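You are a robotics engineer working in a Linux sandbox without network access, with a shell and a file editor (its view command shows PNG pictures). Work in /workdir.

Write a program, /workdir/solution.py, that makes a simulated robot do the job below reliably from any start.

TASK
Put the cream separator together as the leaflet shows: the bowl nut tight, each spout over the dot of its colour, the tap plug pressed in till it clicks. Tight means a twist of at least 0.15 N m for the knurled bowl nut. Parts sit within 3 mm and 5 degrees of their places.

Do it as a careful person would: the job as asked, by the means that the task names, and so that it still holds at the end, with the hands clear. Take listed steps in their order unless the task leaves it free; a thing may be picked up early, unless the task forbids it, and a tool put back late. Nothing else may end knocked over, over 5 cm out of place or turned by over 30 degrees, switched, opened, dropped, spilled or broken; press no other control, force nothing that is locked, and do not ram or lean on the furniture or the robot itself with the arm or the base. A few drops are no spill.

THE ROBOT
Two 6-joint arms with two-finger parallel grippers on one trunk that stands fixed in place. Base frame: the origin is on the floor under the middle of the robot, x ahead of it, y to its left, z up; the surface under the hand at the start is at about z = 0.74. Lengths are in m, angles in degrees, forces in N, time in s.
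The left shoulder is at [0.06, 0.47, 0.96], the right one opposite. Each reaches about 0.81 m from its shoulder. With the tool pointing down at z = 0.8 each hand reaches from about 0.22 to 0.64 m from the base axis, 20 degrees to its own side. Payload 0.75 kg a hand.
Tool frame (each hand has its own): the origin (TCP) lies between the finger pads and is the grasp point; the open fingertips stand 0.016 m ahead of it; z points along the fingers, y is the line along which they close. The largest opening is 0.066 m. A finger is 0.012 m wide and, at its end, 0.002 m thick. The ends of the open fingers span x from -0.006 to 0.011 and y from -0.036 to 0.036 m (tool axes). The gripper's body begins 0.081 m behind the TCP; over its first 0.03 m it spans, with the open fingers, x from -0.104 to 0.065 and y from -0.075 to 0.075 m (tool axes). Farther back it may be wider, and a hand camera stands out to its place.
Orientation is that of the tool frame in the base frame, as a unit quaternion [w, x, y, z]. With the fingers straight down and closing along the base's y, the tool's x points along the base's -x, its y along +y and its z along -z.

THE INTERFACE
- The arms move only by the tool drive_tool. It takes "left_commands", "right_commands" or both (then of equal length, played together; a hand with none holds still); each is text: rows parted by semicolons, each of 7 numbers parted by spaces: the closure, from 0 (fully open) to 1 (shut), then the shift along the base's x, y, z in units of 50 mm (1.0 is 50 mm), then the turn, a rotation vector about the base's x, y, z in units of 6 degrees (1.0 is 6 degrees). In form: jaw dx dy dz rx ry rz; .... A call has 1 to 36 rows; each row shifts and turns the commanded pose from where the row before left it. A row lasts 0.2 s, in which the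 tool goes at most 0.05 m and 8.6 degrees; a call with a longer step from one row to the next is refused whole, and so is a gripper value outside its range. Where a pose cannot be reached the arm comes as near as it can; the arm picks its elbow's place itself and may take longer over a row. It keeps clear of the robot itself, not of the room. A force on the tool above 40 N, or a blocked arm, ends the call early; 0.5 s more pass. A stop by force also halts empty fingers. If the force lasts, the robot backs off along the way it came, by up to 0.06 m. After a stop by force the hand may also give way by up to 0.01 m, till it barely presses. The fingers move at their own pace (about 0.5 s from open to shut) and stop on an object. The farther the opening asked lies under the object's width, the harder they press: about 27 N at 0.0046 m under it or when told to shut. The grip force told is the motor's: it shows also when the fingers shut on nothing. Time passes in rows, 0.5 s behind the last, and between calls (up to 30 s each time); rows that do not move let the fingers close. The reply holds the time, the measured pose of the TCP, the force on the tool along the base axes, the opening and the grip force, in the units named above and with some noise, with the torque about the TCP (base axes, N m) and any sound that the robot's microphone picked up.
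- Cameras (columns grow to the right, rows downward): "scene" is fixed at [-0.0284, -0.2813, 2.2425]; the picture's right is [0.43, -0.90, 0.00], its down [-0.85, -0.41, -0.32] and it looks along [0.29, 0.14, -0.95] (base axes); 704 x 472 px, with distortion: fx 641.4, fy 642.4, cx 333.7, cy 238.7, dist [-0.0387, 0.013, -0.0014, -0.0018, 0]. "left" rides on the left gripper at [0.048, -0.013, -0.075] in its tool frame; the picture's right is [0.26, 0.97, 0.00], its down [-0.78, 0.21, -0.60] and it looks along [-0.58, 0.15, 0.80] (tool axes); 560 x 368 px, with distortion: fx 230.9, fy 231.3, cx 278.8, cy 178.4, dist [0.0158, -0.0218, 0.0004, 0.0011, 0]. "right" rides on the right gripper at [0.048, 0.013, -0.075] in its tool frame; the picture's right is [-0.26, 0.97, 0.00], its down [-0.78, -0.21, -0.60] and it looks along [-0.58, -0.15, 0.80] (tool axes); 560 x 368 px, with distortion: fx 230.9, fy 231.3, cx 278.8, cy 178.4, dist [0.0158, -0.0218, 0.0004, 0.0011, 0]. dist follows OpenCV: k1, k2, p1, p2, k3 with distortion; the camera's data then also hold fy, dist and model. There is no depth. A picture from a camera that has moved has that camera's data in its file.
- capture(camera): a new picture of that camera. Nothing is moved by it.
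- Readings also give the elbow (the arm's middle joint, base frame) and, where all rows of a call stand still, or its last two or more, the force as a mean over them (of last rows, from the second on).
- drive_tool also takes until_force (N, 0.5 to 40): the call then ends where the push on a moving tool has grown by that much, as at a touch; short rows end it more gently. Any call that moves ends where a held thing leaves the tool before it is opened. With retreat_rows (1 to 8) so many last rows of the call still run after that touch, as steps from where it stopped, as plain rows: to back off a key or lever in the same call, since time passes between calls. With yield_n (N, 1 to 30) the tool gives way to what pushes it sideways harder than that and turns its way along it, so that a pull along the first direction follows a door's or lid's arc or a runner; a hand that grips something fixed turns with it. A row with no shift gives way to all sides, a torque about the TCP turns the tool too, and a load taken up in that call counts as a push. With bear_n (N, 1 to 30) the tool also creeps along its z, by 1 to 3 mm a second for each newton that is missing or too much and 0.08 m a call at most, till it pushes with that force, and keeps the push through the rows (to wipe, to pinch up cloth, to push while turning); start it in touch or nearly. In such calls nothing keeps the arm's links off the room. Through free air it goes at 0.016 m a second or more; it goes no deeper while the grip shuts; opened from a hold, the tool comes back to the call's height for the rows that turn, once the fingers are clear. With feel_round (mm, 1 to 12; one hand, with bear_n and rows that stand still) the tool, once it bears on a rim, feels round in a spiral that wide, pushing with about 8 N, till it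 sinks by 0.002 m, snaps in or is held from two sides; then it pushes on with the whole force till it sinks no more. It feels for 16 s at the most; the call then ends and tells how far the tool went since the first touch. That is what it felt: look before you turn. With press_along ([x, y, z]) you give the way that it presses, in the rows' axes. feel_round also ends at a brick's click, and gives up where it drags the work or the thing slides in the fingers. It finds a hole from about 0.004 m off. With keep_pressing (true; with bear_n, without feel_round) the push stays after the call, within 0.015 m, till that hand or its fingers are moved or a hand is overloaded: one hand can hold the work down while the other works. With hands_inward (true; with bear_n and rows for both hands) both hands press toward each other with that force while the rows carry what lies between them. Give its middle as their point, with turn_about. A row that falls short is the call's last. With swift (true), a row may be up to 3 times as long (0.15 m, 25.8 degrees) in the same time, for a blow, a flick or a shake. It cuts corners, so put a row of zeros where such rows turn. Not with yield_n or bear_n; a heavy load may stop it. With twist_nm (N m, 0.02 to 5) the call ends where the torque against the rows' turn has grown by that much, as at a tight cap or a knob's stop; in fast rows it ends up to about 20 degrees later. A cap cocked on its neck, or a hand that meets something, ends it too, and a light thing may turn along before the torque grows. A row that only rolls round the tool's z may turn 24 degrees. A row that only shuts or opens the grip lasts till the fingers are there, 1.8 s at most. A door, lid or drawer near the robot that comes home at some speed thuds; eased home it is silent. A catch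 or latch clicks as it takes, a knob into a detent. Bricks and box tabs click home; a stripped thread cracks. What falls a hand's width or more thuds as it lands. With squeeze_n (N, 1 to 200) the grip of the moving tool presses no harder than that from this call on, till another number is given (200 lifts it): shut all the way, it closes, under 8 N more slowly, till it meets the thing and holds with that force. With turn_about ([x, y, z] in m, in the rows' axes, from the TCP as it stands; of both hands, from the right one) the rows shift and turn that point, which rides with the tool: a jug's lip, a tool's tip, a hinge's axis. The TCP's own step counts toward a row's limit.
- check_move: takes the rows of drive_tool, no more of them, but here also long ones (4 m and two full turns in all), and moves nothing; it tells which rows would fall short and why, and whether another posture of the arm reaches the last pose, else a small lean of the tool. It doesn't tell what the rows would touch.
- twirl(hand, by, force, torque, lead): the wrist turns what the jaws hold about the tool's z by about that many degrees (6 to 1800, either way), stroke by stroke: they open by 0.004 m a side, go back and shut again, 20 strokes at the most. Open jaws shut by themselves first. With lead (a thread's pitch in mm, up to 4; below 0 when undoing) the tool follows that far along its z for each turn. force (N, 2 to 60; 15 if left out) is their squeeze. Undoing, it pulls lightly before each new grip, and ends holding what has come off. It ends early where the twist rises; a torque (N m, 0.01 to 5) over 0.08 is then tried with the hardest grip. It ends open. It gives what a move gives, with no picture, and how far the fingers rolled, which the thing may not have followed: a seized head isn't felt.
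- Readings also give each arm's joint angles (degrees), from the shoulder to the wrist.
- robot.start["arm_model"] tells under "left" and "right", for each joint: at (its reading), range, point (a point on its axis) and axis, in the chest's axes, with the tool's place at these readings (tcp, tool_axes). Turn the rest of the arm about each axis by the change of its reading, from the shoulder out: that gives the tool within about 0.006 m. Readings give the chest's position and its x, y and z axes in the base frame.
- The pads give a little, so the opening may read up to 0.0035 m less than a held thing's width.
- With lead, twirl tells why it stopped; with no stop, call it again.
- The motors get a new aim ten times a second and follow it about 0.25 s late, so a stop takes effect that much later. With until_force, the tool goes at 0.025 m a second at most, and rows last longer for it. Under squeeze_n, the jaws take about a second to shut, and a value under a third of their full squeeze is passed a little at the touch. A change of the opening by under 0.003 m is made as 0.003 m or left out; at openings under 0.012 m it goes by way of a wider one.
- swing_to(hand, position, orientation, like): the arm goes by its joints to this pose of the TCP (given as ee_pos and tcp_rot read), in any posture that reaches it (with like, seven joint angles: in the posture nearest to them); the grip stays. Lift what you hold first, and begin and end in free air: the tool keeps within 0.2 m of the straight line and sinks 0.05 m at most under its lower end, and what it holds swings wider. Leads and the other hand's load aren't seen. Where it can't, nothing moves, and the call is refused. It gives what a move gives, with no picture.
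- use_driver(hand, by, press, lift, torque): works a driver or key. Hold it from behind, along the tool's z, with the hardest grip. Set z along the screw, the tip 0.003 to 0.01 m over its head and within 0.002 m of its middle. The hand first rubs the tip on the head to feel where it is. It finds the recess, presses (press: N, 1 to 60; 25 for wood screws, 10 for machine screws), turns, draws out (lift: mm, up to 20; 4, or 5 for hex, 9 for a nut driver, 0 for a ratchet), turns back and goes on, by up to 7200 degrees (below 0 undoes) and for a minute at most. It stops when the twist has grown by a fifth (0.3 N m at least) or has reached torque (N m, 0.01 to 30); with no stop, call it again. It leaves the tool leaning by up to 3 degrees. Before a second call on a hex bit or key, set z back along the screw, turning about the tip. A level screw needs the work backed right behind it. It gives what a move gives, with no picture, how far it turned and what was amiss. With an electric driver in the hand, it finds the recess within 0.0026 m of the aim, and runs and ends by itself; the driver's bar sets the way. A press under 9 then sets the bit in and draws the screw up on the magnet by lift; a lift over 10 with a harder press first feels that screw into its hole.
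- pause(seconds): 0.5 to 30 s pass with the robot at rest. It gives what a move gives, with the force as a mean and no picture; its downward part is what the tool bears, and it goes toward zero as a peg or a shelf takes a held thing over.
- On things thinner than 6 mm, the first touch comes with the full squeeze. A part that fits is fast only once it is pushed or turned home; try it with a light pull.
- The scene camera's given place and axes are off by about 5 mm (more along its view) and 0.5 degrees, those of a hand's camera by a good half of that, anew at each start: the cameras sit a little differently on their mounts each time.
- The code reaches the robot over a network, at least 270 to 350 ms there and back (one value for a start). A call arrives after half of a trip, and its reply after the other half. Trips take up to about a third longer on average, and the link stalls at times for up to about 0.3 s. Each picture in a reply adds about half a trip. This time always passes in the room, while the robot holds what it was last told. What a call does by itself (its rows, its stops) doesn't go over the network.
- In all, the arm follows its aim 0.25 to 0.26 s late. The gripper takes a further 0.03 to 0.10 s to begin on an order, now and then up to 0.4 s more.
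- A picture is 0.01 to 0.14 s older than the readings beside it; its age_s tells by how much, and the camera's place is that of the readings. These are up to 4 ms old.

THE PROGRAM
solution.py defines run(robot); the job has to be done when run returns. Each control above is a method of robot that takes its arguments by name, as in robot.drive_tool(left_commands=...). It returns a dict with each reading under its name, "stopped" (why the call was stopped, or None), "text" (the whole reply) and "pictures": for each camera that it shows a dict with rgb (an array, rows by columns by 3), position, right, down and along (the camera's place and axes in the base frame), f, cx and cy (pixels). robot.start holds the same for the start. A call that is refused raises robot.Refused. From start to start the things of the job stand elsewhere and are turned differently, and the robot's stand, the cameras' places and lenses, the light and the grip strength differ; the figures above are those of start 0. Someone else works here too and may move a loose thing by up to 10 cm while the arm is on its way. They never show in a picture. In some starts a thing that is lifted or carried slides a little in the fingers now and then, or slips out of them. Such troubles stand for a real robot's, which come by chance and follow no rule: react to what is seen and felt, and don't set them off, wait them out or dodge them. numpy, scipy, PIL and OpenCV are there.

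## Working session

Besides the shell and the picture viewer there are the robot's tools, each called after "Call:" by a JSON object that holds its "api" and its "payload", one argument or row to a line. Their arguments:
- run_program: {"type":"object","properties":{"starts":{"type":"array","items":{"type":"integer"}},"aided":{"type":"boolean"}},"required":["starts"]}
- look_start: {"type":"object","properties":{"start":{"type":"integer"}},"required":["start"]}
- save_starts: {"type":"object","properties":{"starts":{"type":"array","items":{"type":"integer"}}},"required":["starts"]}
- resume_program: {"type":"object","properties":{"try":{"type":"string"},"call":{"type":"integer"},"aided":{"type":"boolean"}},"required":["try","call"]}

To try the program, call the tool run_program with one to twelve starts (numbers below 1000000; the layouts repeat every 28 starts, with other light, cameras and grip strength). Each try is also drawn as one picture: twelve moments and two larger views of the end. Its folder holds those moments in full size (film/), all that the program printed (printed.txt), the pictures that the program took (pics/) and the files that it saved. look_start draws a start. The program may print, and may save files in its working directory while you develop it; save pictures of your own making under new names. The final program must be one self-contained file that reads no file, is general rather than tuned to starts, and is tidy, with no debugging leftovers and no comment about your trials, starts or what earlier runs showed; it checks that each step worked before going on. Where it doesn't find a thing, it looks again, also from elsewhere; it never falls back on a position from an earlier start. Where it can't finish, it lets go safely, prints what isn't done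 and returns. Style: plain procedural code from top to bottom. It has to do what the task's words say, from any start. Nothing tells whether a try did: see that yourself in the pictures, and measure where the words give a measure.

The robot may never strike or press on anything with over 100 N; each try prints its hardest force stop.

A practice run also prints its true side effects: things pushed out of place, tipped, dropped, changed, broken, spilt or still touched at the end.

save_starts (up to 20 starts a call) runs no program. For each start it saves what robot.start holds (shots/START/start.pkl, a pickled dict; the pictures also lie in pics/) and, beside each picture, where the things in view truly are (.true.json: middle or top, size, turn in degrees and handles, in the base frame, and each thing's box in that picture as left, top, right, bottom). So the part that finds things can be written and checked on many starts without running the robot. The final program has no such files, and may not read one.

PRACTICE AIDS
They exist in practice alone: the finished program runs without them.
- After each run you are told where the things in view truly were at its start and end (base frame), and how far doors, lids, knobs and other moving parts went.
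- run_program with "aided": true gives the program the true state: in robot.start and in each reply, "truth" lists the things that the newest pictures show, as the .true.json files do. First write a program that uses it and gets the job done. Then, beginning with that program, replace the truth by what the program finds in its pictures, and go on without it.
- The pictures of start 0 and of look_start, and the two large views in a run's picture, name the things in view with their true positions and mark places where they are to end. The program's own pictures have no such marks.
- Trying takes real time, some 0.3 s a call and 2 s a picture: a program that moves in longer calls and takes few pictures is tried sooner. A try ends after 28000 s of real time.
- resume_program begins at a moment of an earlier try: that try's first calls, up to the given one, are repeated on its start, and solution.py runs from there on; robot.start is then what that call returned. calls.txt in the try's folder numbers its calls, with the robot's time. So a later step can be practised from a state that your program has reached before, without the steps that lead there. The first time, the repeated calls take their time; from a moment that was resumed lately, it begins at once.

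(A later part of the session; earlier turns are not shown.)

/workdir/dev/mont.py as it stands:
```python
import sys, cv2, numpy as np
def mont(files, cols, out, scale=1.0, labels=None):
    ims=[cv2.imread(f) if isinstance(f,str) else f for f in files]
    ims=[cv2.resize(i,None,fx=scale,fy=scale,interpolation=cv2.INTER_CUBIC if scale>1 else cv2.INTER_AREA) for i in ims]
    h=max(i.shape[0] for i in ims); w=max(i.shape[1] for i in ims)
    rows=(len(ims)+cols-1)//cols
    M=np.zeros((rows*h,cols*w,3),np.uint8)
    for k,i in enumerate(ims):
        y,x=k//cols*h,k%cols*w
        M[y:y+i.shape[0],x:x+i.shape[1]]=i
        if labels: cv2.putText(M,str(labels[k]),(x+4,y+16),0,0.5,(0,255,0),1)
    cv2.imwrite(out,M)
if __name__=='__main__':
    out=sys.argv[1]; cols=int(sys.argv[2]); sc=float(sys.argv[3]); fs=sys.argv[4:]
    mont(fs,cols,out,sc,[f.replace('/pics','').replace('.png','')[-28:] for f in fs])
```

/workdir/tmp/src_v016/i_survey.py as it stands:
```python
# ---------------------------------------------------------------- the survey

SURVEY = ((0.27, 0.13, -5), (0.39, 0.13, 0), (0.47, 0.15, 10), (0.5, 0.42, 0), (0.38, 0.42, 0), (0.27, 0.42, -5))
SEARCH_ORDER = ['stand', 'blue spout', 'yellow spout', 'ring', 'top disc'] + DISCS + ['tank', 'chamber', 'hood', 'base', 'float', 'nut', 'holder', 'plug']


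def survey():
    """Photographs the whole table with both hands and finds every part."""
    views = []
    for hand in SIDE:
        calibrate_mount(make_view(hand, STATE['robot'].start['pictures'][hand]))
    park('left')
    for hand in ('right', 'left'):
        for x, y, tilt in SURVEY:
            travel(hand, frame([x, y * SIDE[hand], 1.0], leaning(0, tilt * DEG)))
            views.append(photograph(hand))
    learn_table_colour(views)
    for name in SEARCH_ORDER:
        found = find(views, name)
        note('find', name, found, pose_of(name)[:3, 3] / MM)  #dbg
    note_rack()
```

```bash
cd /workdir && cat src/h_plan.py src/i_survey.py src/k_nut.py src/m_job.py dev/dbg.py
```

```text
# ---------------------------------------------------------------- choosing grips

# Where a part is held (radius, height), how far along the pads, the opening to come with and the width held, in mm.
GRIPS = {'base': (0, 52, 4, 46, 15.6), 'ring': (32.4, 6.5, 11.5, 17, 5.3), 'disc': (0, 1.5, 10, 66, 59), 'top disc': (0, 1.5, 10, 66, 59),
         'hood': (0, 62, 10, 58, 32.4), 'nut': (0, 8, 11, 52, 28.4), 'blue spout': (48.9, 54, 11, 26, 6.2),
         'yellow spout': (48.9, 33, 6, 26, 6.2), 'chamber': (48.9, 37, 6, 26, 6.2), 'float': (0, 21, 10, 34, 13.8),
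         'tank': (78.1, 69, 4, 24, 3.8), 'plug': (0, 73, 9, 44, 23.4), 'bowl': (0, 43, 12, 66, 57)}
PAD_X = 3.3 * MM
TURNS = [frame(R=about_z(angle)) for angle in np.arange(0, 360, 15) * DEG]


def grip_pose(kind, tilt, side):
    """The tool's pose in a part's frame."""
    radius, height, along = np.array(GRIPS[kind][:3]) * MM
    R = leaning(0, tilt)
    return frame([0, side * radius, height] - R @ [PAD_X, 0, along], R)


def release_width(kind):
    return min(GRIPS[kind][4] * MM + (7.5 if kind == 'ring' else 22 if GRIPS[kind][0] else 14) * MM, OPENING)


def backed(T, distance):
    return shifted(T, -distance * T[:3, 2])


def posture_cost(q):
    if not within_limits(q):
        return np.inf
    stretch = (0.29 / np.sin((q[2] - ELBOW_BEND) / 2)) ** 2
    q = q / DEG
    return stretch + (max(35 - q[4], 0) / 20) ** 2 + (q[3] / 130) ** 4 + (q[5] / 150) ** 4 + (q[4] / 125) ** 8


def visit_costs(hand, skip, poses, rise, width):
    """How awkward it is to come to each pose along the fingers and to go up from it."""
    costs, stops, forearms = np.zeros(len(poses)), [], []
    for index, T in enumerate(poses):
        joints = []
        for stop in (T, backed(T, 0.05), shifted(T, rise * UP)):
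            if costs[index] < np.inf:
                joints.append(readings_for(hand, stop))
                costs[index] = max(costs[index], posture_cost(joints[-1]))
        if costs[index] < np.inf:
            stops += [T, backed(T, 0.02), backed(T, 0.05), shifted(T, rise / 2 * UP), shifted(T, rise * UP)]
            forearms.append(forearm_pose(hand, joints[0]))
    if stops:
        room = gaps(stops, hand_balls(width), skip).reshape(len(forearms), -1).min(1)
        room = np.minimum(room, gaps(forearms, FOREARM_BALLS, skip) - 10 * MM)
        costs[costs < np.inf] += np.where(room > -2 * MM, 2 * np.exp(-np.maximum(room, -0.01) / (4 * MM)), np.inf)
    return costs


def plan_move(name, goal, rise, hands=tuple(SIDE), start=None):
    """The best hand and grip to take a part from where it is to a goal, which it comes down on from so high."""
    kind = THINGS[name]['kind']
    start = pose_of(name) if start is None else start
    width = GRIPS[kind][3] * MM
    best = {'cost': np.inf}
    for hand in hands:
        for side in (1, -1) if GRIPS[kind][0] else (1,):
            for tilt in np.arange(-65, 66, 5):
                grip = grip_pose(kind, tilt * DEG, side)
                places = visit_costs(hand, [name], [goal @ way @ grip for way in TURNS], rise, release_width(kind))
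                if places.min() >= best['cost']:
                    continue
                picks = visit_costs(hand, [name], [start @ way @ grip for way in TURNS], 0.05, width)
                pick, place = [(picks + places).argmin()] * 2 if kind.endswith('spout') else (picks.argmin(), places.argmin())
                cost = picks[pick] + places[place] + (0 if kind == 'plug' else ((tilt - 25) / 35) ** 2)
                if cost < best['cost']:
                    best = {'cost': cost, 'hand': hand, 'pick': TURNS[pick] @ grip, 'place': TURNS[place] @ grip, 'tilt': tilt}
    record('plan', name, best)  #dbg
    return best if best['cost'] < np.inf else None
# ---------------------------------------------------------------- looking round

SURVEY = ((0.27, 0.13, -5), (0.39, 0.13, 0), (0.47, 0.15, 10), (0.5, 0.42, 0), (0.38, 0.42, 0), (0.27, 0.42, -5))
SEARCH_ORDER = ['stand', 'blue spout', 'yellow spout', 'ring', 'top disc'] + DISCS + ['tank', 'chamber', 'hood', 'base', 'float', 'nut', 'holder', 'plug']


def coverage(view, spots):
    """Which places of a grid over the table lie well within a view."""
    points = carry(invert(camera_pose(view)), spots.reshape(-1, 3))
    shown = np.linalg.norm(points, axis=1) < 0.42
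    shown[shown] = uncovered(view, None, points[shown])
    return cv2.blur(shown.reshape(spots.shape[:2]).astype(np.float32), (3, 3)) ** 3


def search(name, views=(), level=None):
    """Looks for a thing from one place after another, each time where most shows of what is still unseen."""
    spots, views = table_grid(0.03, 0.01), list(views)
    chances = np.exp(-(np.linalg.norm(spots - pose_of(name)[:3, 3], axis=-1) / 0.13) ** 2) + 0.02
    for view in views:
        chances *= 1 - 0.8 * coverage(view, spots)
    lookouts = []
    for hand, x, y, azimuth in itertools.product(SIDE, (0.27, 0.38, 0.49, 0.58), (-0.05, 0.1, 0.25, 0.42), (-70, -10, 50)):
        for z in (1.0, 1.12):
            T = frame([x, y * SIDE[hand], z], leaning(azimuth * SIDE[hand] * DEG, 5 * DEG))
            q = readings_for(hand, T)
            if posture_cost(q) < 5 and arm_room(hand, [q])[0] > 0.03:
                lookouts.append((hand, T, coverage(blank_view(hand, q), spots)))
                break
    for _ in range(10):
        hand, T, shown = lookouts.pop(int(np.argmax([(chances * lookout[2]).sum() for lookout in lookouts])))
        make_way(hand, [T])
        ARMS[hand]['jaw'] = 0.0
        travel(hand, T)
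        views.append(photograph(hand))
        track_neighbours(views[-1], 0.3)
        note('search', name, hand, T[:3, 3] / MM)  #dbg
        if find(views, name, level):
            note('found', name, pose_of(name)[:3, 3] / MM)  #dbg
            return True
        chances *= 1 - 0.8 * shown
    return False


def survey():
    """Photographs the whole table with both hands and finds every part."""
    views = []
    for hand in SIDE:
        calibrate_mount(make_view(hand, STATE['robot'].start['pictures'][hand]))
    for hand in ('right', 'left'):
        park(other_hand(hand))
        for x, y, tilt in SURVEY:
            travel(hand, frame([x, y * SIDE[hand], 1.0], leaning(0, tilt * DEG)))
            views.append(photograph(hand))
    learn_table_colour(views)
    for name in SEARCH_ORDER:
        find(views, name)
        note('find', name, not THINGS[name]['lost'], pose_of(name)[:3, 3] / MM)  #dbg
    for name in SEARCH_ORDER:
        if THINGS[name]['lost'] and name != 'holder':
            demand(search(name, views), 'the %s is nowhere to be seen' % name)
    note_rack()


# ---------------------------------------------------------------- the nut

PITCH = 1.5 * MM


def plan_strokes():
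    """Grips for one hand to hold the bowl still and for the other to turn the nut far at a go."""
    best = {'merit': -np.inf}
    bowl, nut = pose_of('hood'), pose_of('hood') @ frame(69 * MM * UP)
    for hand in SIDE:
        holds = [way @ grip_pose('bowl', tilt * DEG, 1) for tilt in (-85, -75, -65, -55, 55, 65, 75) for way in TURNS]
        hold_costs = visit_costs(other_hand(hand), ['hood', 'nut'], [bowl @ hold for hold in holds], 0.01, OPENING)
        able = [index for index in hold_costs.argsort()[:30] if hold_costs[index] < np.inf]
        for tilt in np.arange(-50, 51, 10) if able else ():
            grips = [way @ grip_pose('nut', tilt * DEG, 1) for way in TURNS[::-1]]
            poses = [nut @ grip for grip in grips]
            room = apart(poses, hand_balls(release_width('nut')), [bowl @ holds[index] for index in able], hand_balls(OPENING))
            costs = np.where(room > 0, 2 * np.exp(-np.maximum(room, 0) / (5 * MM)), np.inf) + hold_costs[able]
            costs += visit_costs(hand, ['hood', 'nut'], poses, 0.01, release_width('nut'))[:, None]
            worst = costs
            for steps in range(1, 11):
                worst = np.maximum(worst, np.roll(costs, -steps, 0))
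                first, hold = np.unravel_index(worst.argmin(), worst.shape)
                merit = np.log(steps) - 0.3 * worst.min() - abs(tilt - 5) / 80
                if merit > best['merit']:
                    joints = np.array([readings_for(hand, poses[(first + step) % len(poses)]) for step in range(steps + 1)])
                    if np.abs(np.diff(joints, axis=0)).max() < 40 * DEG:
                        best = {'merit': merit, 'hand': hand, 'grip': grips[first], 'stroke': steps * 15 * DEG, 'hold': holds[able[hold]], 'tilt': tilt}
    return best if 'hand' in best else None


# ---------------------------------------------------------------- the job

def fit_part(name):
    """One try at bringing a part home from where it is."""
    if THINGS[name]['lost']:
        demand(search(name), 'it is nowhere to be seen')
    plan = plan_fitting(name)
    if THINGS[name]['parent'] is None and (plan is None or plan['cost'] > 5):
        detour = plan_relay(name, plan['cost'] if plan else np.inf)
        if detour:
            relay(name, detour)
            plan = plan_fitting(name)
    demand(plan, 'no hand can bring it home')
    note('plan', name, plan['hand'], int(plan['tilt']), plan['cost'])  #dbg
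    hand, seat = plan['hand'], SEATS[name]
    pick = pose_of(name) @ plan['pick']
    places = [seat_of(name, height) @ plan['place'] for height in (seat.release, seat.clear)]
    take_post(other_hand(hand), name, places + [pick, backed(pick, 0.055), tool_pose(hand)])
    take(name, plan)
    STATE['heard'] = ''
    put(name, plan)
    if name == 'plug':
        press_plug(hand)
        relax(hand)
    let_go(hand, name, 'stand')
    inspect(name, hand)
    demand(is_home(name), 'it does not sit right')
    for _ in range(5):
        astray = [spout for spout in DOTS if THINGS[spout]['parent'] == 'stand' and abs(misfit(spout)[3]) > 2.5]
        if not astray:
            break
        inspect(name, turn_spout(astray[0]))
    demand(not astray, 'a spout stays off its dot')


def recover(name):
    """Frees the hands after a try that went wrong."""
    for hand in SIDE:
        if THINGS[name]['parent'] == hand:
            adopt(name, None)
            THINGS[name]['lost'] = True
            set_jaw(hand, OPENING)
            glide(hand, shifted(tool_pose(hand), 0.05 * UP))


import pickle, time, copy
np.set_printoptions(precision=4, suppress=True, linewidth=200)
LOG = []
CALLS = [0]
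def record(*entry): LOG.append(entry)
def snapshot(): return copy.deepcopy((ARMS, THINGS, {k: (v.astype(np.float32) if k == 'P' else v) for k, v in STATE.items() if k not in ('robot', 'reply', 'views')}))
def record_picture(hand, picture, truth=None): LOG.append(('picture', hand, picture, snapshot(), truth, CALLS[0]))
def save_log(): pickle.dump(LOG, open('log.pkl', 'wb'))
def note(*words):
    text = ' '.join(('%.2f' % w if isinstance(w, float) else str(np.round(w, 1)) if isinstance(w, np.ndarray) else str(w)) for w in words)
    LOG.append(('note', CALLS[0], text, time.time(), STATE.get('reply', {}).get('time')))
def checkpoint(label): LOG.append(('checkpoint', label, CALLS[0], copy.deepcopy((ARMS, THINGS, {k: v for k, v in STATE.items() if k not in ('robot', 'reply', 'views')}))))
class Counted:
    def __init__(self, robot): self.robot = robot
    def __getattr__(self, name):
        f = getattr(self.robot, name)
        if name in ('start', 'Refused'): return f
        def call(**k):
            CALLS[0] += 1
            return f(**k)
        return call
def load_checkpoint(robot, run, label):
    import glob
    e = [e for e in pickle.load(open(glob.glob('/workdir/runs/%s*' % run)[0] + '/log.pkl', 'rb')) if e[0] == 'checkpoint' and e[1] == label][-1]
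    a, t, s = e[3]; ARMS.update(a); THINGS.update(t); STATE.update(s); STATE['robot'] = robot; CALLS[0] = e[2]
def truth_of(*names):
    e = [e for e in LOG if e[0] == 'picture'][-1][4] or []
    return [(t['name'][:10], t['centre'][:2], t['foot_top_z'], t['yaw'], t['tilt']) for t in (e['things'] if isinstance(e, dict) else e) if any(n in t['name'] for n in names)]
```

```bash
cd /workdir && cat src/j_skills.py
```

```text
# ---------------------------------------------------------------- watching the machine

# What a part goes onto; how high over the table its foot is when it is home, when it clears the machine,
# when it begins to fit and when it is let go; and how far off centre it may then be. All in mm.
Seat = collections.namedtuple('Seat', 'onto home clear entry release slack')
SEATS = {'base': Seat('stand', 88, 126, 112, 89, 2.5), 'ring': Seat('base', 92.8, 187, 99, 98, 1.2),
         **{name: Seat('base', 98 + 4 * index, 187, 151, 110 + 4 * index, 3) for index, name in enumerate(DISCS)},
         'top disc': Seat('base', 122, 187, 141, 130, 3), 'hood': Seat('base', 97.8, 187, 128, 99, 2.5),
         'nut': Seat('base', 173, 189, 175, 172.5, 1.2), 'blue spout': Seat('stand', 89, 190, 97, 90.5, 2.5),
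         'yellow spout': Seat('blue spout', 139, 190, 147, 140.5, 2.5), 'chamber': Seat('yellow spout', 173, 194, 181, 174.5, 2.5),
         'float': Seat('chamber', 184, 230, 190, 186, 1.8), 'tank': Seat('chamber', 211, 234, 219, 212.5, 2.5),
         'plug': Seat('tank', 223, 305, 237, 229, 2.5)}


def seat_of(name, height=None):
    """A part's pose when it is home, or straight above that."""
    stand, seat = pose_of('stand'), SEATS[name]
    place = np.r_[pose_of(seat.onto)[:2, 3], stand[2, 3] + (seat.home if height is None else height) * MM]
    return frame(place, stand[:3, :3] @ about_z(np.arctan2(DOTS[name][1], DOTS[name][0]) if name in DOTS else 0))


def misfit(name):
    """How far a part is from home: sideways and upward in mm, tilted and turned in degrees."""
    T = invert(seat_of(name)) @ pose_of(name)
    turned = np.arctan2(T[1, 0], T[0, 0]) if name in DOTS else 0
    return np.array([np.hypot(*T[:2, 3]) / MM, T[2, 3] / MM, np.arccos(min(T[2, 2], 1)) / DEG, turned / DEG])


def tower():
    """The stand and those parts on it that may still show."""
    parts = [name for name in SEATS if name in THINGS and THINGS[name]['parent'] == 'stand' and not THINGS[name]['lost']]
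    cups = [name for name in parts if SEATS[name].onto not in ('stand', 'base') or name in DOTS]
    return ['stand'] + (cups if len(cups) > 1 else [name for name in parts if name == 'base' or name in parts[-2:]])


def shown_edges(view, name, T):
    """The edge points of a thing at the pose T that a view would show, in the thing's own frame."""
    seen = invert(camera_pose(view)) @ T
    points = visible_edges(view, THINGS[name]['kind'], seen, 8.0)[0]
    return points[uncovered(view, name, carry(seen, points))]


def view_merit(view, name):
    """How much a view shows of a part's seat, of the machine below it and of the spouts' pipes."""
    shown = {part: shown_edges(view, part, seat_of(name) if part == name else pose_of(part)) for part in tower() + [name]}
    pipes = [(np.hypot(*points[:, :2].T) > 0.08).sum() for part, points in shown.items() if part in DOTS]
    own = len(shown.pop(name))
    return np.log(own + 5) + 0.6 * np.log(sum(map(len, shown.values())) + 20) + 0.3 * np.log(np.add(pipes, 2)).sum()


def take_post(hand, name, busy):
    """Sends a hand where it sees a part's seat well and is clear of the other one at its poses of work."""
    other, middle = other_hand(hand), seat_of(name)[:3, 3] + 0.02 * UP
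    busy_joints = [readings_for(other, T) for T in busy]
    ahead = np.arctan2(*(middle - shoulder(hand))[1::-1])
    target = carry(camera_mount(hand), (0.17 + max(footprint(name)[1], footprint(SEATS[name].onto)[1])) * np.array([0, -0.24, 0.97]))
    posts = [tool_pose(hand)]
    for azimuth, tilt in itertools.product(np.array([0, -25, 25, -55, 55]) * DEG, np.array([42, 26, 10]) * DEG):
        R = leaning(ahead + azimuth, tilt)
        posts.append(frame(middle - R @ target, R))
    posted, ARMS[hand]['jaw'] = ARMS[hand]['jaw'] == 0, 0.0
    merits = np.full(len(posts), -np.inf)
    for index, T in list(enumerate(posts))[0 if posted else 1:]:
        q = readings_for(hand, T)
        if posture_cost(q) < np.inf and arm_room(hand, [q])[0] > 0.02 and arms_apart(hand, [q], busy_joints)[0] > 0.025:
            view = dict(blank_view(hand, q), other_hand=(busy[0], hand_balls(ARMS[other]['width'])))
            merits[index] = view_merit(view, name) - 0.15 * posture_cost(q) + 0.35 * (index == 0)
    demand(merits.max() > -np.inf, 'there is no place to watch from')
    note('post', hand, int(merits.argmax()), merits)  #dbg
    if merits.argmax():
        travel(hand, posts[merits.argmax()])


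def loosen(name, spread, pivot=None):
    """Allows for a thing having shifted by so much, and turned about a point, since it was last seen."""
    thing = THINGS[name]
    steps = np.eye(6) if pivot is None else step_twists(np.eye(3), pivot - thing['T'][:3, 3])
    STATE['P'][np.ix_(thing['slot'], thing['slot'])] += steps * np.square(spread) @ steps.T


def hunt(view, name, pivot, least=0.4):
    """Fits a thing that may have shifted and tipped about a point by more than a single fit would find."""
    thing, start = THINGS[name], THINGS[name]['T']
    loosen(name, np.r_[np.full(3, 3 * MM), np.full(3, 2.5 * DEG)], pivot)
    best = -np.inf, start
    for tip in [(0, 0)] + [(a * size, b * size) for size in (5, 11) for a, b in ((0, 1), (0, -1), (1, 0), (-1, 0))]:
        thing['T'] = frame(pivot, turn(np.r_[tip, 0] * DEG)) @ frame(-pivot) @ start
        fit = fit_pose(view, name)
        if fit is not None and fit['shown'] > 0.2:
            best = max(best, (fit['quality'] - 0.006 * np.hypot(*tip), thing['T']), key=lambda trial: trial[0])
    thing['T'] = best[1] if best[0] > least else start
    return track(view, name, least)


def watch(hand, name):
    """Measures a part against the machine in one picture of the watching hand."""
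    view = photograph(hand)
    before = misfit(name)  #dbg
    fits = [track(view, other) for other in tower() if other != name]
    fit = track(view, name, 0.4)
    note('watch', hand[0], name, fit and fit['quality'], [f and round(float(f['quality']), 2) for f in fits], before, misfit(name))  #dbg
    return fit


# ---------------------------------------------------------------- taking and setting down

def adopt(name, parent):
    believe(name, invert(pose_of(parent)) @ pose_of(name), np.zeros(6), parent)


def pad_of(name):
    return np.array([PAD_X, 0, GRIPS[THINGS[name]['kind']][2] * MM])


def holds(hand, name):
    held = GRIPS[THINGS[name]['kind']][4] * MM
    return 0.3 * held < ARMS[hand]['width'] < held + 3 * MM


def sight(hand, name):
    """Measures how the part lies in the hand, and what shows of the machine behind it."""
    thing, view = THINGS[name], photograph(hand)
    before = thing['T']  #dbg
    demand(holds(hand, name), 'it has slipped out')
    loosen(name, np.r_[np.full(3, 0.7 * MM), np.full(3, 1 * DEG)], pad_of(name))
    fit = fit_pose(view, name)
    if fit is not None and fit['quality'] > 0.9 * thing['clarity'] and fit['surprise'] < 20:
        fit = track(view, name, 0.35)
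    else:
        fit = hunt(view, name, pad_of(name), 0.35)
        note('hunted')  #dbg
    demand(fit, 'it does not show in the hand')
    thing['clarity'] = fit['quality']
    fits = [track(view, other) for other in tower()]
    note('sight', name, fit['quality'], 'moved', difference(thing['T'], before) / np.repeat([MM, DEG], 3), [f and round(float(f['quality']), 2) for f in fits], 'w', ARMS[hand]['width'] / MM)  #dbg


def look_at(hand, name):
    """Measures a part that is about to be gripped, or finds it gone."""
    view = photograph(hand)
    track_neighbours(view, 0.3, skip=[name])
    loosen(name, loose_spread(THINGS[name]['kind'], 2))
    before = pose_of(name)  #dbg
    fit = track(view, name)
    note('take look', name, fit and fit['quality'], difference(pose_of(name), before) / np.repeat([MM, DEG], 3))  #dbg
    THINGS[name]['lost'] = not fit
    demand(fit, 'it is no longer where it was')


def take(name, plan):
    """Looks at a part from near by, grips it and lifts it."""
    hand, thing, pad = plan['hand'], THINGS[name], pad_of(name)
    ARMS[hand]['jaw'] = 1 - GRIPS[thing['kind']][3] * MM / OPENING
    travel(hand, backed(pose_of(name) @ plan['pick'], 0.055))
    look_at(hand, name)
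    glide(hand, backed(pose_of(name) @ plan['pick'], 0.025))
    look_at(hand, name)
    T = pose_of(name) @ plan['pick']
    settle(hand, backed(T, 0.025), pad, 2.5 * MM, 4 * MM)
    glide(hand, T, 0.008)
    settle(hand, T, pad, 1.3 * MM, 1.3 * MM)
    amiss = carry(T, pad) - carry(tool_pose(hand), pad)  #dbg
    set_jaw(hand, 0)
    note('closed', amiss / MM, 'after', (carry(T, pad) - carry(tool_pose(hand), pad)) / MM, 'width', ARMS[hand]['width'] / MM, ARMS[hand]['squeeze'])  #dbg
    adopt(name, hand)
    demand(holds(hand, name), 'the grip missed it')
    thing['T'][1, 3] -= carry(thing['T'], carry(plan['pick'], pad))[1]
    thing['clarity'] = np.inf
    glide(hand, shifted(tool_pose(hand), plan['lift'] * UP), 0.01)


def tool_for(name, goal, plan):
    """The tool's pose that brings the held part to a goal."""
    in_hand = THINGS[name]['T']
    M = plan['place'][:3, :3] @ in_hand[:3, :3]
    yaw = 0 if name in DOTS else np.arctan2(M[1, 0] - M[0, 1], M[0, 0] + M[1, 1])
    return goal @ frame(R=about_z(yaw)) @ invert(in_hand)


def sink(hand, T):
    """Goes down slowly to a pose, making up for any sideways error first."""
    level = shifted(T, (tool_pose(hand)[2, 3] - T[2, 3]) * UP)
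    path = line(hand, level)[-1:] + line(hand, T, 0.004, level)
    reply = follow(hand, path, free=False)
    demand(not reply['stopped'], reply['stopped'])


def lower(name, plan):
    """Lowers the held part into its place. Where it meets an edge, it goes up and is aimed afresh."""
    hand, seat = plan['hand'], SEATS[name]
    over = lambda height: tool_for(name, seat_of(name, height), plan)
    first = max(seat.entry - 4, seat.release)
    heights = np.linspace(first, seat.release, int(np.ceil((first - seat.release) / 12)) + 1)
    for attempt in range(10):
        glide(hand, over(seat.entry + 4), 0.008)
        if attempt % 3 == 0:
            sight(hand, name)
        watch(other_hand(hand), name)
        for height in heights:
            sink(hand, over(height))
            note('down to', height - seat.home, difference(pose_of(name), seat_of(name))[:3] / MM, STATE['reply'][hand + '_contact_force'])  #dbg
            if misfit(name)[1] + seat.home > height + 2.5:
                break
        demand(holds(hand, name), 'it has slipped out')
        loosen(name, np.r_[np.full(3, 0.4 * MM), np.full(3, 0.7 * DEG)], pad_of(name))
        watch(other_hand(hand), name)
        off, above, tilt, turned = misfit(name)
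        if above + seat.home < seat.release + 3 and off < seat.slack and tilt < 3 and abs(turned) < 2 + attempt:
            return
    raise RuntimeError('it does not go in')


def let_go(hand, name, parent):
    kind = THINGS[name]['kind']
    adopt(name, parent)
    set_jaw(hand, release_width(kind))
    T = tool_pose(hand)
    glide(hand, shifted(T, 0.045 * UP) if GRIPS[kind][0] else backed(T, 0.05), 0.01)


def put(name, plan):
    """Brings the held part over the machine and lowers it into its place."""
    hand, seat = plan['hand'], SEATS[name]
    sight(hand, name)
    travel(hand, tool_for(name, seat_of(name, seat.clear + 6), plan))
    sight(hand, name)
    watch(other_hand(hand), name)
    if seat.clear - seat.entry > 25:
        glide(hand, tool_for(name, seat_of(name, seat.clear), plan))
    lower(name, plan)


def plan_fitting(name, start=None):
    seat = SEATS[name]
    plan = plan_move(name, seat_of(name, seat.release), (seat.clear - seat.release) * MM, start=start)
    return plan and dict(plan, lift=(seat.clear - seat.home) * MM if THINGS[name]['parent'] else 0.05)


def free_spots(name):
    """Empty places on the table, first those that both hands reach best."""
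    spots = table_grid(0.02).reshape(-1, 3)
    spots = spots[(np.abs(spots - pose_of('stand')[:3, 3] - [0.03, 0, 0]) < [0.19, 0.4, 1]).all(1)]
    radius = 0.055 if name == 'plug' else footprint(name)[1] + 0.02
    angles = np.arange(16) * np.pi / 8
    probes = np.concatenate([np.c_[r * np.cos(angles), r * np.sin(angles), np.full(16, z), np.zeros(16)]
                             for r in (0.1 * radius, 0.55 * radius, radius) for z in (0.006, 0.03, 0.06)])
    spots = spots[gaps([frame(spot) for spot in spots], probes, [name]) > 5.5 * MM]
    chosen = []
    for spot in sorted(spots, key=lambda spot: max(np.linalg.norm(spot - shoulder(hand)) for hand in SIDE)):
        if all(np.linalg.norm(spot - other) > 0.055 for other in chosen):
            chosen.append(spot)
    return chosen


def plan_relay(name, limit):
    """A move to a place on the table from which a part goes home more easily, if there is one."""
    best = None
    for spot in free_spots(name)[:8]:
        for yaw in np.arange(4) * np.pi / 2 if name == 'plug' or name in DOTS else [0]:
            goal = lying_plug(spot, yaw) if name == 'plug' else frame(spot, about_z(yaw))
            onward = plan_fitting(name, goal)
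            plan = onward and onward['cost'] < limit and plan_move(name, goal, 0.05)
            if plan and onward['cost'] + 0.5 * plan['cost'] < limit:
                best, limit = dict(plan, goal=goal, lift=0.05), onward['cost'] + 0.5 * plan['cost']
        if best and limit < 4:
            break
    return best


def relay(name, plan):
    """Moves a part to another place on the table."""
    hand, goal = plan['hand'], plan['goal']
    note('relay', name, hand, plan['tilt'], plan['cost'], goal[:3, 3] / MM)  #dbg
    park(other_hand(hand))
    take(name, plan)
    sight(hand, name)
    travel(hand, tool_for(name, shifted(goal, 0.04 * UP), plan))
    sight(hand, name)
    glide(hand, tool_for(name, shifted(goal, 8 * MM * UP), plan))
    sink(hand, tool_for(name, goal, plan))
    relax(hand)
    let_go(hand, name, None)
    believe(name, goal, loose_spread(name, 3))


# ---------------------------------------------------------------- checking and setting right

def inspect(name, hand):
    """Measures a part that has been let go on the machine, from both sides where there is any doubt."""
    thing = THINGS[name]
    believe(name, invert(pose_of('stand')) @ seat_of(name), spread_of(1.5, 1.5, 1.5, 4 if name in DOTS else 0), 'stand')
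    spouts = [spout for spout in DOTS if THINGS[spout]['parent'] == 'stand']
    for spout in spouts:
        loosen(spout, spread_of(0.4, 0, 0, 3))
    seen = False
    for side in (other_hand(hand), hand):
        take_post(side, name, [tool_pose(other_hand(side))])
        view = photograph(side)
        for spout in spouts:
            find_pipe(view, spout)
        fits = [track(view, other) for other in tower() if other != name]
        fit = track(view, name) or hunt(view, name, thing['T'][:3, 3])
        seen = seen or fit is not None
        note('inspect', side[0], name, fit and fit['quality'], [f and round(float(f['quality']), 2) for f in fits], misfit(name), [round(misfit(s)[3], 1) for s in spouts])  #dbg
        if seen and is_home(name) and not spouts:
            break
    thing['lost'] = not seen
    demand(seen, 'it does not show on the machine')


def find_pipe(view, name):
    """Takes a spout's turn afresh from its colour, where that shows it to have swung far."""
    T = pose_of(name)
    yaw, sureness = pipe_yaw([view], name, T)
    if sureness > 0.6 and abs(wrap(yaw)) > 9 * DEG:
        note('pipe swung', name, wrap(yaw) / DEG, sureness)  #dbg
        THINGS[name]['T'] = THINGS[name]['T'] @ frame(R=about_z(yaw))
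        loosen(name, spread_of(0, 0, 0, 3))


def is_home(name):
    off, above, tilt, _ = misfit(name)
    return off < 2.8 and abs(above) < 2 and tilt < 3


def turn_spout(name):
    """Takes a spout's pipe loosely between the fingers and leads it over its dot."""
    pipe = carry(SHAPES[name][1]['place'], 0.104 * UP)
    best = np.inf, None, None
    for hand, tilt in itertools.product(SIDE, np.arange(20, 81, 10) * DEG):
        R = leaning(np.pi, tilt)
        fork = frame(pipe - R @ [PAD_X, 0, 8 * MM], R)
        cost = visit_costs(hand, [name], [pose_of(name) @ fork, seat_of(name) @ fork], 0.005, 0.045).max()
        best = min(best, (cost, hand, fork), key=lambda choice: choice[0])
    _, hand, fork = best
    demand(hand, 'no hand reaches the pipe of the ' + name)
    axis, turned = seat_of(name), misfit(name)[3] * DEG
    T = axis @ frame(R=about_z(turned)) @ fork
    note('turn spout', name, hand, turned / DEG, best[0])  #dbg
    make_way(hand, [T, axis @ fork])
    ARMS[hand]['jaw'] = 1 - 0.045 / OPENING
    travel(hand, backed(T, 0.045))
    watch(hand, name)
    turned = misfit(name)[3] * DEG
    glide(hand, axis @ frame(R=about_z(turned)) @ fork, 0.008)
    set_jaw(hand, 0.02)
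    orbit(hand, axis, fork, turned, -np.sign(turned) * 1.6 * DEG, pace=2 * DEG)
    set_jaw(hand, 0.045)
    THINGS[name]['T'] = THINGS[name]['T'] @ frame(R=about_z(-turned))
    glide(hand, backed(tool_pose(hand), 0.045), 0.01)
    return hand


def orbit(hand, axis, grip, start, end, drop=0.0, pace=8 * DEG, **options):
    """Leads a grip round an upright axis from one angle to another."""
    parts = eased(int(abs(end - start) / pace) + 2)
    poses = [axis @ frame(-part * drop * UP, about_z(start + part * (end - start))) @ grip for part in parts]
    return follow(hand, [readings_for(hand, T) for T in poses], **options)


def press_plug(hand):
    """Presses the held plug straight down, harder by steps, till it clicks."""
    q, head = ARMS[hand]['q'], carry(pose_of('plug'), 0.074 * UP)
    shift = np.zeros(3)
    for force in range(4, 37, 4):
        if 'snap' in STATE['heard'] or 'click' in STATE['heard']:
            return
        reply = press(hand, q, head, force, shift)
        astray = (carry(pose_of('plug'), 0.074 * UP) - head) * [1, 1, 0]
        shift -= astray
        note('press', force, misfit('plug'), astray / MM, reply[hand + '_contact_force'], reply['stopped'], STATE['heard'])  #dbg
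    raise RuntimeError('it does not click')
```

```bash
cd /workdir && cat dev/n.sh dev/notes.py dev/show.py dev/sub.py && dev/n.sh 018_start2 0 100
```

```text
#!/bin/bash
# n.sh RUN [from_call to_call] : notes without the survey
python /workdir/dev/notes.py $1 | grep -v '^[0-9]* find ' | awk -v a=${2:-0} -v b=${3:-99999} '$1=="=="||($1>=a&&$1<=b)' | sed 's/np.float64//g; s/  */ /g; s/\[ /[/g' | cut -c1-${W:-190}
import pickle, sys, glob
for d in sorted(glob.glob('/workdir/runs/%s*' % sys.argv[1])):
    print('==', d)
    for e in pickle.load(open(d + '/log.pkl', 'rb')):
        if e[0] == 'note' and (len(sys.argv) < 3 or any(k in e[2] for k in sys.argv[2:])): print(e[1], e[2])
        if e[0] == 'checkpoint' and len(sys.argv) < 3: print(e[2], 'CHECKPOINT', e[1])
# usage: show.py RUN first last [cols scale]   pictures by index, with the belief before each one drawn in
exec(open('/workdir/dev/lib.py').read())
L=load_log(sys.argv[1]+'*'); idx=[i for i,e in enumerate(L) if e[0]=='picture']
sel=eval('list(range(len(idx)))[%s]'%sys.argv[2]) if ':' in sys.argv[2] else [int(a) for a in sys.argv[2].split(',')]
cols=int(sys.argv[3]) if len(sys.argv)>3 else 3; scale=float(sys.argv[4]) if len(sys.argv)>4 else 1
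ims=[]
for k in sel:
    e=L[idx[k]]; fits=[]
    for f in L[idx[k]+1:(idx+[len(L)])[k+1 if k>=0 else len(idx)+k+1]]:
        if f[0]=='fit' and f[2] and k>=0 and len(fits)<14: fits.append(f[2])
    ims.append(draw({'rgb':e[2]['rgb']},[] if 'raw' in sys.argv else fits,scale,0.6,f'{k} c{e[5]} {e[1][0]}'))
mont(ims,cols,'/workdir/tmp/m.png')
print(len(idx),'pictures')
def sub(f, a, b):
    f = '/workdir/src/' + [x for x in sorted(__import__('os').listdir('/workdir/src')) if x.startswith(f + '_')][0]
    s = open(f).read(); assert s.count(a) == 1, (f, s.count(a), a); open(f, 'w').write(s.replace(a, b))
def redef(f, name, text):
    """replaces a whole top-level function"""
    import re
    f = '/workdir/src/' + [x for x in sorted(__import__('os').listdir('/workdir/src')) if x.startswith(f + '_')][0]
    s = open(f).read(); m = re.search(r'^def %s\(.*?(?=^\S|\Z)' % name, s, re.S | re.M); assert m, name
    open(f, 'w').write(s[:m.start()] + (text.strip('\n') + '\n\n\n' if text.strip() else '') + s[m.end():])
== /workdir/runs/018_start2
26 CHECKPOINT survey
26 plan blue spout right 25 0.98
26 post left 4 [3.9 -inf -inf -inf 9.8 -inf -inf -inf -inf -inf 9.6 -inf -inf -inf -inf -inf]
29 take look blue spout 0.70 [-0.4 0.4 0.2 0. 0.1 -0.2]
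31 take look blue spout 0.71 [-0.1 -0. 0.1 0. 0. -0.1]
35 closed [-0. 0.1 -1. ] after [-0.3 -0.1 -1.6] width 5.30 31.60
37 hunted
37 sight blue spout 0.72 moved [2.1 1.5 1.4 -1.1 0. 1.4] [None] w 5.40
40 sight blue spout 0.70 moved [-0. 0.9 -0.2 -0.3 0. 0.6] [None] w 5.40
41 watch l blue spout 0.79 [0.6] [0.6 105.1 1.5 -0.7] [1.5 106. 1.2 0.1]
44 hunted
44 TROUBLE blue spout it does not show in the hand
== /workdir/runs/018_start23
26 CHECKPOINT survey
26 plan blue spout right 25 0.92
26 post left 4 [3.9 -inf -inf -inf 9.8 -inf -inf -inf -inf -inf -inf -inf -inf -inf -inf -inf]
29 take look blue spout None [0. 0. 0. 0. 0. 0.]
29 TROUBLE blue spout it is no longer where it was
33 search blue spout right [270. -250. 1000.]
33 found blue spout [329.2 -280.1 740. ]
33 plan blue spout right 25 0.99
33 post left 0 [10.1 -inf -inf -inf 9.8 -inf -inf -inf -inf -inf -inf -inf -inf -inf -inf -inf]
35 take look blue spout 0.72 [-0.5 -0.1 0.1 0.1 0.1 -0.8]
37 take look blue spout 0.69 [-0.2 0. 0.1 0. -0. -0. ]
40 closed [0.5 1.2 1.4] after [0.5 1.3 1.6] width 5.50 33.70
42 hunted
42 sight blue spout 0.75 moved [0.9 1.2 0.8 -0.6 -0.3 1.3] [None] w 5.40
45 sight blue spout 0.69 moved [0.2 0.5 -0. -0.4 0.1 -0. ] [None] w 5.40
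46 watch l blue spout 0.73 [0.58] [2.3 105.4 0.9 -0.4] [0.7 106.5 0.8 -0.3]
49 hunted
49 TROUBLE blue spout it does not show in the hand
== /workdir/runs/018_start24
26 CHECKPOINT survey
26 plan blue spout right 15 0.65
26 post left 4 [3.9 -inf -inf -inf 9.7 -inf -inf -inf -inf -inf 9.3 -inf -inf -inf -inf -inf]
29 take look blue spout 0.65 [0.3 0.3 0.1 0. 0. 0.1]
31 take look blue spout 0.69 [-0.4 -0.4 -0. -0. -0.1 0.1]
33 closed [-0.2 1.2 0.8] after [-1. 1.9 0.6] width 5.80 30.70
35 hunted
35 sight blue spout 0.69 moved [-0.6 0.5 0.3 -0.4 0. -0.1] [0.73] w 5.80
38 sight blue spout 0.71 moved [-0. 0.4 0.1 -0.3 0. 0.2] [None] w 5.80
39 watch l blue spout 0.77 [0.63] [0.9 106.9 1. -0.3] [2.1 108.1 0.7 0.6]
42 sight blue spout 0.65 moved [-0.1 0.2 0. -0.2 -0.1 0.1] [0.59] w 5.80
43 watch l blue spout 0.60 [0.66] [2. 8.7 0.7 0.1] [1.8 8.5 0.6 0.5]
44 down to 4.00 [0. 0.7 6. ] [2.2, 1.3, 6.8]
45 down to 1.50 [-0.3 0.6 5.4] [-0.9, -1.5, 9.3]
46 watch l blue spout 0.62 [0.59] [0.7 5.4 0.1 -0.1] [1.6 5.9 1. -0.4]
48 watch l blue spout 0.62 [0.62] [1. 11.3 0.3 -0.1] [0.5 11.5 0.2 0. ]
49 down to 4.00 [1.2 0.4 5.8] [2.0, 1.6, 6.5]
50 down to 1.50 [0.2 -0.1 2.8] [-0.1, -1.3, 3.4]
51 watch l blue spout 0.66 [0.63] [0.3 2.8 0.2 -0.1] [0.1 2.4 0.4 0.2]
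53 post left 0 [9.6 -inf -inf -inf 9.1 -inf -inf -inf -inf -inf 8.7 -inf -inf -inf -inf -inf]
54 inspect l blue spout 0.66 [0.67] [0.4 0.6 0.1 0.6] [(0.6)]
54 post right 6 [-inf -inf 8.6 8.8 8.7 9.3 9.5 8.3 8.8 9. 9.1 9.2 -inf 8.3 9.2 9.4]
56 inspect r blue spout 0.60 [0.55] [0.3 0.5 0.1 0.4] [(0.4)]
56 DONE blue spout [('skim milk ', [0.337, -0.124], [0.829, 0.887], 126.0, 0), ('cream spou', [0.286, -0.534], [0.74, 0.782], -107.0, 0), ('float cham', [0.58, -0.284], [0.74, 0.786], -65.0,
56 CHECKPOINT blue spout
56 plan yellow spout right 15 0.69
56 post left 0 [10.5 -inf -inf -inf 9.2 -inf -inf -inf -inf -inf 8.9 -inf -inf -inf -inf -inf]
58 take look yellow spout 0.78 [0.7 -0.3 0.1 -0.1 0.1 1. ]
60 take look yellow spout 0.82 [-0.4 0. -0. -0. -0. 2.8]
62 closed [-0.4 0.9 0.6] after [-0.6 0.6 0.6] width 4.80 31.10
64 hunted
64 sight yellow spout 0.85 moved [-0.6 -0. -0.1 -0.2 -0. 0.5] [None, None] w 4.80
66 sight yellow spout 0.83 moved [0. -0.1 -0.2 0. 0.1 -0. ] [None, 0.75] w 4.80
67 watch l yellow spout 0.79 [0.66, 0.64] [1.1 55.8 0.5 0.2] [1.1 56.3 0.7 -0.7]
70 sight yellow spout 0.79 moved [0. 0.1 0.1 -0.2 0.2 -0. ] [None, None] w 4.80
71 watch l yellow spout 0.65 [0.69, 0.7] [1.1 12.2 0.3 0.3] [1.3 11.8 0.3 0.1]
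72 down to 4.00 [0.9 0.1 6.1] [3.6, 0.6, 5.3]
73 down to 1.50 [0.2 0.6 2.1] [2.5, 2.1, 3.9]
74 watch l yellow spout 0.54 [0.64, 0.66] [0.6 2.1 0.2 0.2] [0.7 2. 0.7 0.2]
76 post left 0 [10.2 9. 8.6 -inf 8.7 9.3 -inf 9.6 9.6 -inf 8.5 -inf -inf -inf -inf -inf]
77 inspect l yellow spout 0.58 [0.65, 0.79] [0.9 0.3 0.2 -2.8] [(0.4), (-2.8)]
77 post right 6 [-inf 9.9 9.8 9.7 10.1 10.2 10.3 9.4 9.1 9.1 9.5 9.7 -inf 9.1 9.1 9.6]
79 inspect r yellow spout 0.66 [0.62, 0.57] [0.3 0.5 0.2 -3.2] [(0.3), (-3.2)]
79 turn spout yellow spout right -3.16 0.11
81 watch r yellow spout 0.70 [0.69, 0.81] [0.3 0.5 0.2 -3.2] [0.2 0.5 0.2 -3.2]
86 post left 0 [10.2 9. 8.6 -inf 8.7 9.3 -inf 9.6 9.6 -inf 8.5 -inf -inf -inf -inf -inf]
87 inspect l yellow spout 0.61 [0.65, 0.76] [1.6 -0.5 0.9 0.2] [(0.3), (0.2)]
87 post right 6 [-inf 9.8 9.9 9.7 10.1 10.1 10.3 9.4 9.1 9.1 9.5 9.7 -inf 9. 9.1 9.6]
89 inspect r yellow spout 0.63 [0.6, 0.57] [0.9 -0.3 0.9 -0.1] [(0.3), (-0.1)]
89 DONE yellow spout [('skim milk ', [0.337, -0.124], [0.829, 0.887], 125.0, 0), ('cream spou', [0.338, -0.176], [0.879, 0.921], -126.0, 0), ('float cham', [0.58, -0.284], [0.74, 0.786], -65
89 CHECKPOINT yellow spout
89 plan chamber right 25 0.41
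89 post left 0 [9.6 9.3 -inf -inf 9.2 -inf -inf -inf -inf -inf -inf -inf -inf -inf -inf -inf]
91 take look chamber 0.71 [0.1 0.1 0. 0. 0.1 0. ]
93 take look chamber 0.73 [0. -0.2 -0. 0.1 -0.1 -0. ]
97 closed [0.1 1.3 1.5] after [-0.2 1.3 1.4] width 5.50 30.90
99 hunted
99 sight chamber 0.62 moved [-1.4 0.5 -0.3 -0.7 -0.4 0.9] [None, None, None] w 5.30
== /workdir/runs/018_start27
26 CHECKPOINT survey
26 plan blue spout right 15 0.77
26 post left 4 [3.9 9.7 -inf -inf 9.7 -inf -inf 9.7 -inf -inf -inf -inf -inf -inf -inf -inf]
29 take look blue spout 0.61 [-0.3 0.5 0.1 0.1 0.2 -2.2]
31 take look blue spout 0.56 [0.1 -0.1 0. -0.1 0. -10. ]
34 closed [0.4 0.8 -0.5] after [-0.4 1.9 0.2] width 5.20 29.70
36 hunted
36 sight blue spout 0.66 moved [0.1 -0.8 0.6 0.4 0.1 -0.9] [None] w 5.20
38 sight blue spout 0.68 moved [0.2 -0.2 0.3 0.2 0.2 0. ] [None] w 5.20
39 watch l blue spout 0.59 [0.6] [2.4 109.3 0.1 -0.1] [3. 110. 0.2 -0. ]
42 sight blue spout 0.62 moved [0.1 0. 0.2 -0.1 0.1 -0. ] [0.5] w 5.20
43 watch l blue spout 0.42 [0.58] [2.3 8.1 0.7 0.3] [2.4 8. 0.6 0.8]
44 down to 4.00 [0. -0.8 2.8] [-2.2, -0.6, 1.6]
45 down to 1.50 [0.2 -0.7 0.9] [2.5, 2.3, 2.9]
46 watch l blue spout 0.49 [0.61] [0.7 0.9 0. -0.2] [0.1 0.8 0. -0.8]
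48 post left 0 [9.6 9.2 9. -inf 9.1 8.9 -inf 9.1 9.3 -inf -inf -inf -inf -inf -inf -inf]
49 inspect l blue spout 0.52 [0.62] [0.6 0.9 0.3 -11.1] [(-11.1)]
49 post right 6 [-inf -inf 8.9 9.1 8.8 9.3 9.5 8.3 8.7 8.9 9.2 9.2 -inf 8.5 9.2 9.4]
51 inspect r blue spout 0.60 [0.61] [0.4 0.5 0.4 -11.2] [(-11.2)]
51 turn spout blue spout left -11.16 0.32
54 watch l blue spout 0.45 [0.72] [0.4 0.5 0.4 -11.2] [0.4 0.5 0.3 -11.1]
59 post right 15 [5.2 -inf 8.9 9.1 8.8 9.3 -inf 8.3 8.7 8.9 -inf -inf -inf 8.5 9.1 9.4]
61 pipe swung blue spout -178.00 0.76
61 inspect r blue spout 0.62 [0.54] [0.9 0.7 0.3 -177.5] [(-177.5)]
61 post left 1 [-inf 9.2 -inf -inf 9.2 -inf -inf 9.2 -inf -inf -inf -inf -inf -inf -inf -inf]
63 inspect l blue spout 0.58 [0.71] [0.8 0.3 0.3 -177.5] [(-177.5)]
63 turn spout blue spout right -177.54 1.00
66 watch r blue spout 0.65 [0.64] [0.8 0.3 0.3 -177.5] [0.8 0.3 0.3 -177.4]
68 CRASH Traceback (most recent call last):
```

```bash
cd /workdir && cat dev/lib.py && python dev/show.py '018_start2/' -4: 2 1.5; ls runs/018_start2
```

```text
import sys, glob, json, types
sys.path.insert(0, '/workdir/dev')
from mont import mont
for _f in sorted(glob.glob('/workdir/src/*.py')):
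    exec(compile(open(_f).read(), _f, 'exec'))
    if 'a_geo' in _f: exec(open('/workdir/dev/dbg.py').read())
def restore(snap):
    a, t, s = copy.deepcopy(snap); ARMS.clear(); ARMS.update(a); THINGS.clear(); THINGS.update(t); STATE.update(s); STATE['P'] = STATE['P'].astype(float)
def draw(view, fits, scale=2, gamma=0.7, text=None):
    im = cv2.resize((255 * (view['rgb'][..., ::-1] / 255.) ** gamma).astype(np.uint8), None, fx=scale, fy=scale, interpolation=cv2.INTER_CUBIC)
    for f in fits:
        if f:
            for u, g in zip(*f['drawn']): cv2.circle(im, tuple(int(x) for x in np.rint((u + .5) * scale - .5)), 1, (0, 255, 0) if g > 0.4 else (255, 0, 255), -1)
    im = cv2.rotate(im, cv2.ROTATE_180)
    if text: cv2.putText(im, text, (6, 24), 0, 0.7, (0, 255, 255), 2)
    return im
KIND = {'bowl base': 'base', 'sealing ring': 'ring', 'cone disc': 'disc', 'brass top disc': 'top disc', 'bowl hood': 'hood', 'skim milk spout': 'blue spout', 'cream spout': 'yellow spout', 'float chamber': 'chamber', 'milk float': 'float', 'milk tank': 'tank', 'knurled bowl nut': 'nut', 'tap plug': 'plug', 'tap stand': 'holder'}
def load_log(run): return pickle.load(open(glob.glob(f'/workdir/runs/{run}')[0] + '/log.pkl', 'rb'))
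def survey_views(L, n=12):
    P = [e for e in L if e[0] == 'picture'][:n]; restore(P[0][3]); V = []
    for e in P:
        for h in SIDE: ARMS[h]['q'] = e[3][0][h]['q']; ARMS[h]['width'] = e[3][0][h]['width']
        V.append(make_view(e[1], e[2]))
    return V
def overlay(view, names=None, scale=2, text=None, gamma=0.7):
    fits = []
    for name in names or THINGS:
        if THINGS[name]['lost']: continue
        T = predict(view, name)[0]
        if T[2, 3] < -0.1 or np.linalg.norm(T[:3, 3]) > 0.6: continue
        p, t = visible_edges(view, THINGS[name]['kind'], T); p = p[uncovered(view, name, carry(T, p))]
        fits.append({'drawn': (project(view, carry(T, p)), np.ones(len(p)))})
    return draw(view, fits, scale, gamma, text)
def plot(xs, ys, cs=None, title='', size=(330, 220), ylim=None, ystep=0.5):
    im = np.full((size[1], size[0], 3), 255, np.uint8); xs = np.asarray(xs, float); ys = np.asarray(ys, float)
    lo, hi = ylim or (ys.min() - 1e-3, ys.max() + 1e-3)
    X = lambda x: int(30 + (x - xs.min()) / (np.ptp(xs) + 1e-9) * (size[0] - 36)); Y = lambda y: int(size[1] - 6 - (y - lo) / (hi - lo) * (size[1] - 26))
    for g in np.arange(np.ceil(lo / ystep) * ystep, hi, ystep):
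        cv2.line(im, (30, Y(g)), (size[0], Y(g)), (220, 220, 220)); cv2.putText(im, '%g' % round(g, 3), (0, Y(g) + 3), 0, 0.35, (0, 0, 0))
    for i, (x, y) in enumerate(zip(xs, ys)): cv2.circle(im, (X(x), Y(y)), 2, (0, 0, 0) if cs is None else cs[i], -1)
    cv2.putText(im, title, (32, 13), 0, 0.45, (0, 0, 0)); return im
calls.txt
film
film.png
log.pkl
pics
printed.txt
solution.pyTraceback (most recent call last):
  File "/workdir/dev/show.py", line 3, in <module>
    L=load_log(sys.argv[1]+'*'); idx=[i for i,e in enumerate(L) if e[0]=='picture']
  File "<string>", line 18, in load_log
FileNotFoundError: [Errno 2] No such file or directory: '/workdir/runs/018_start2/film/log.pkl'
```

```bash
cd /workdir && sed -i "s|def load_log(run): return pickle.load(open(glob.glob(f'/workdir/runs/{run}')\[0\] + '/log.pkl', 'rb'))|def load_log(run): return pickle.load(open((glob.glob('/workdir/runs/' + run.rstrip('*')) or glob.glob(f'/workdir/runs/{run}'))[0] + '/log.pkl', 'rb'))|" dev/lib.py && sed -i "s|for d in sorted(glob.glob('/workdir/runs/%s\*' % sys.argv\[1\])):|for d in glob.glob('/workdir/runs/' + sys.argv[1]) or sorted(glob.glob('/workdir/runs/%s*' % sys.argv[1])):|" dev/notes.py && python dev/show.py 018_start2 14: 2 1.5
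```

```text
20 pictures
```

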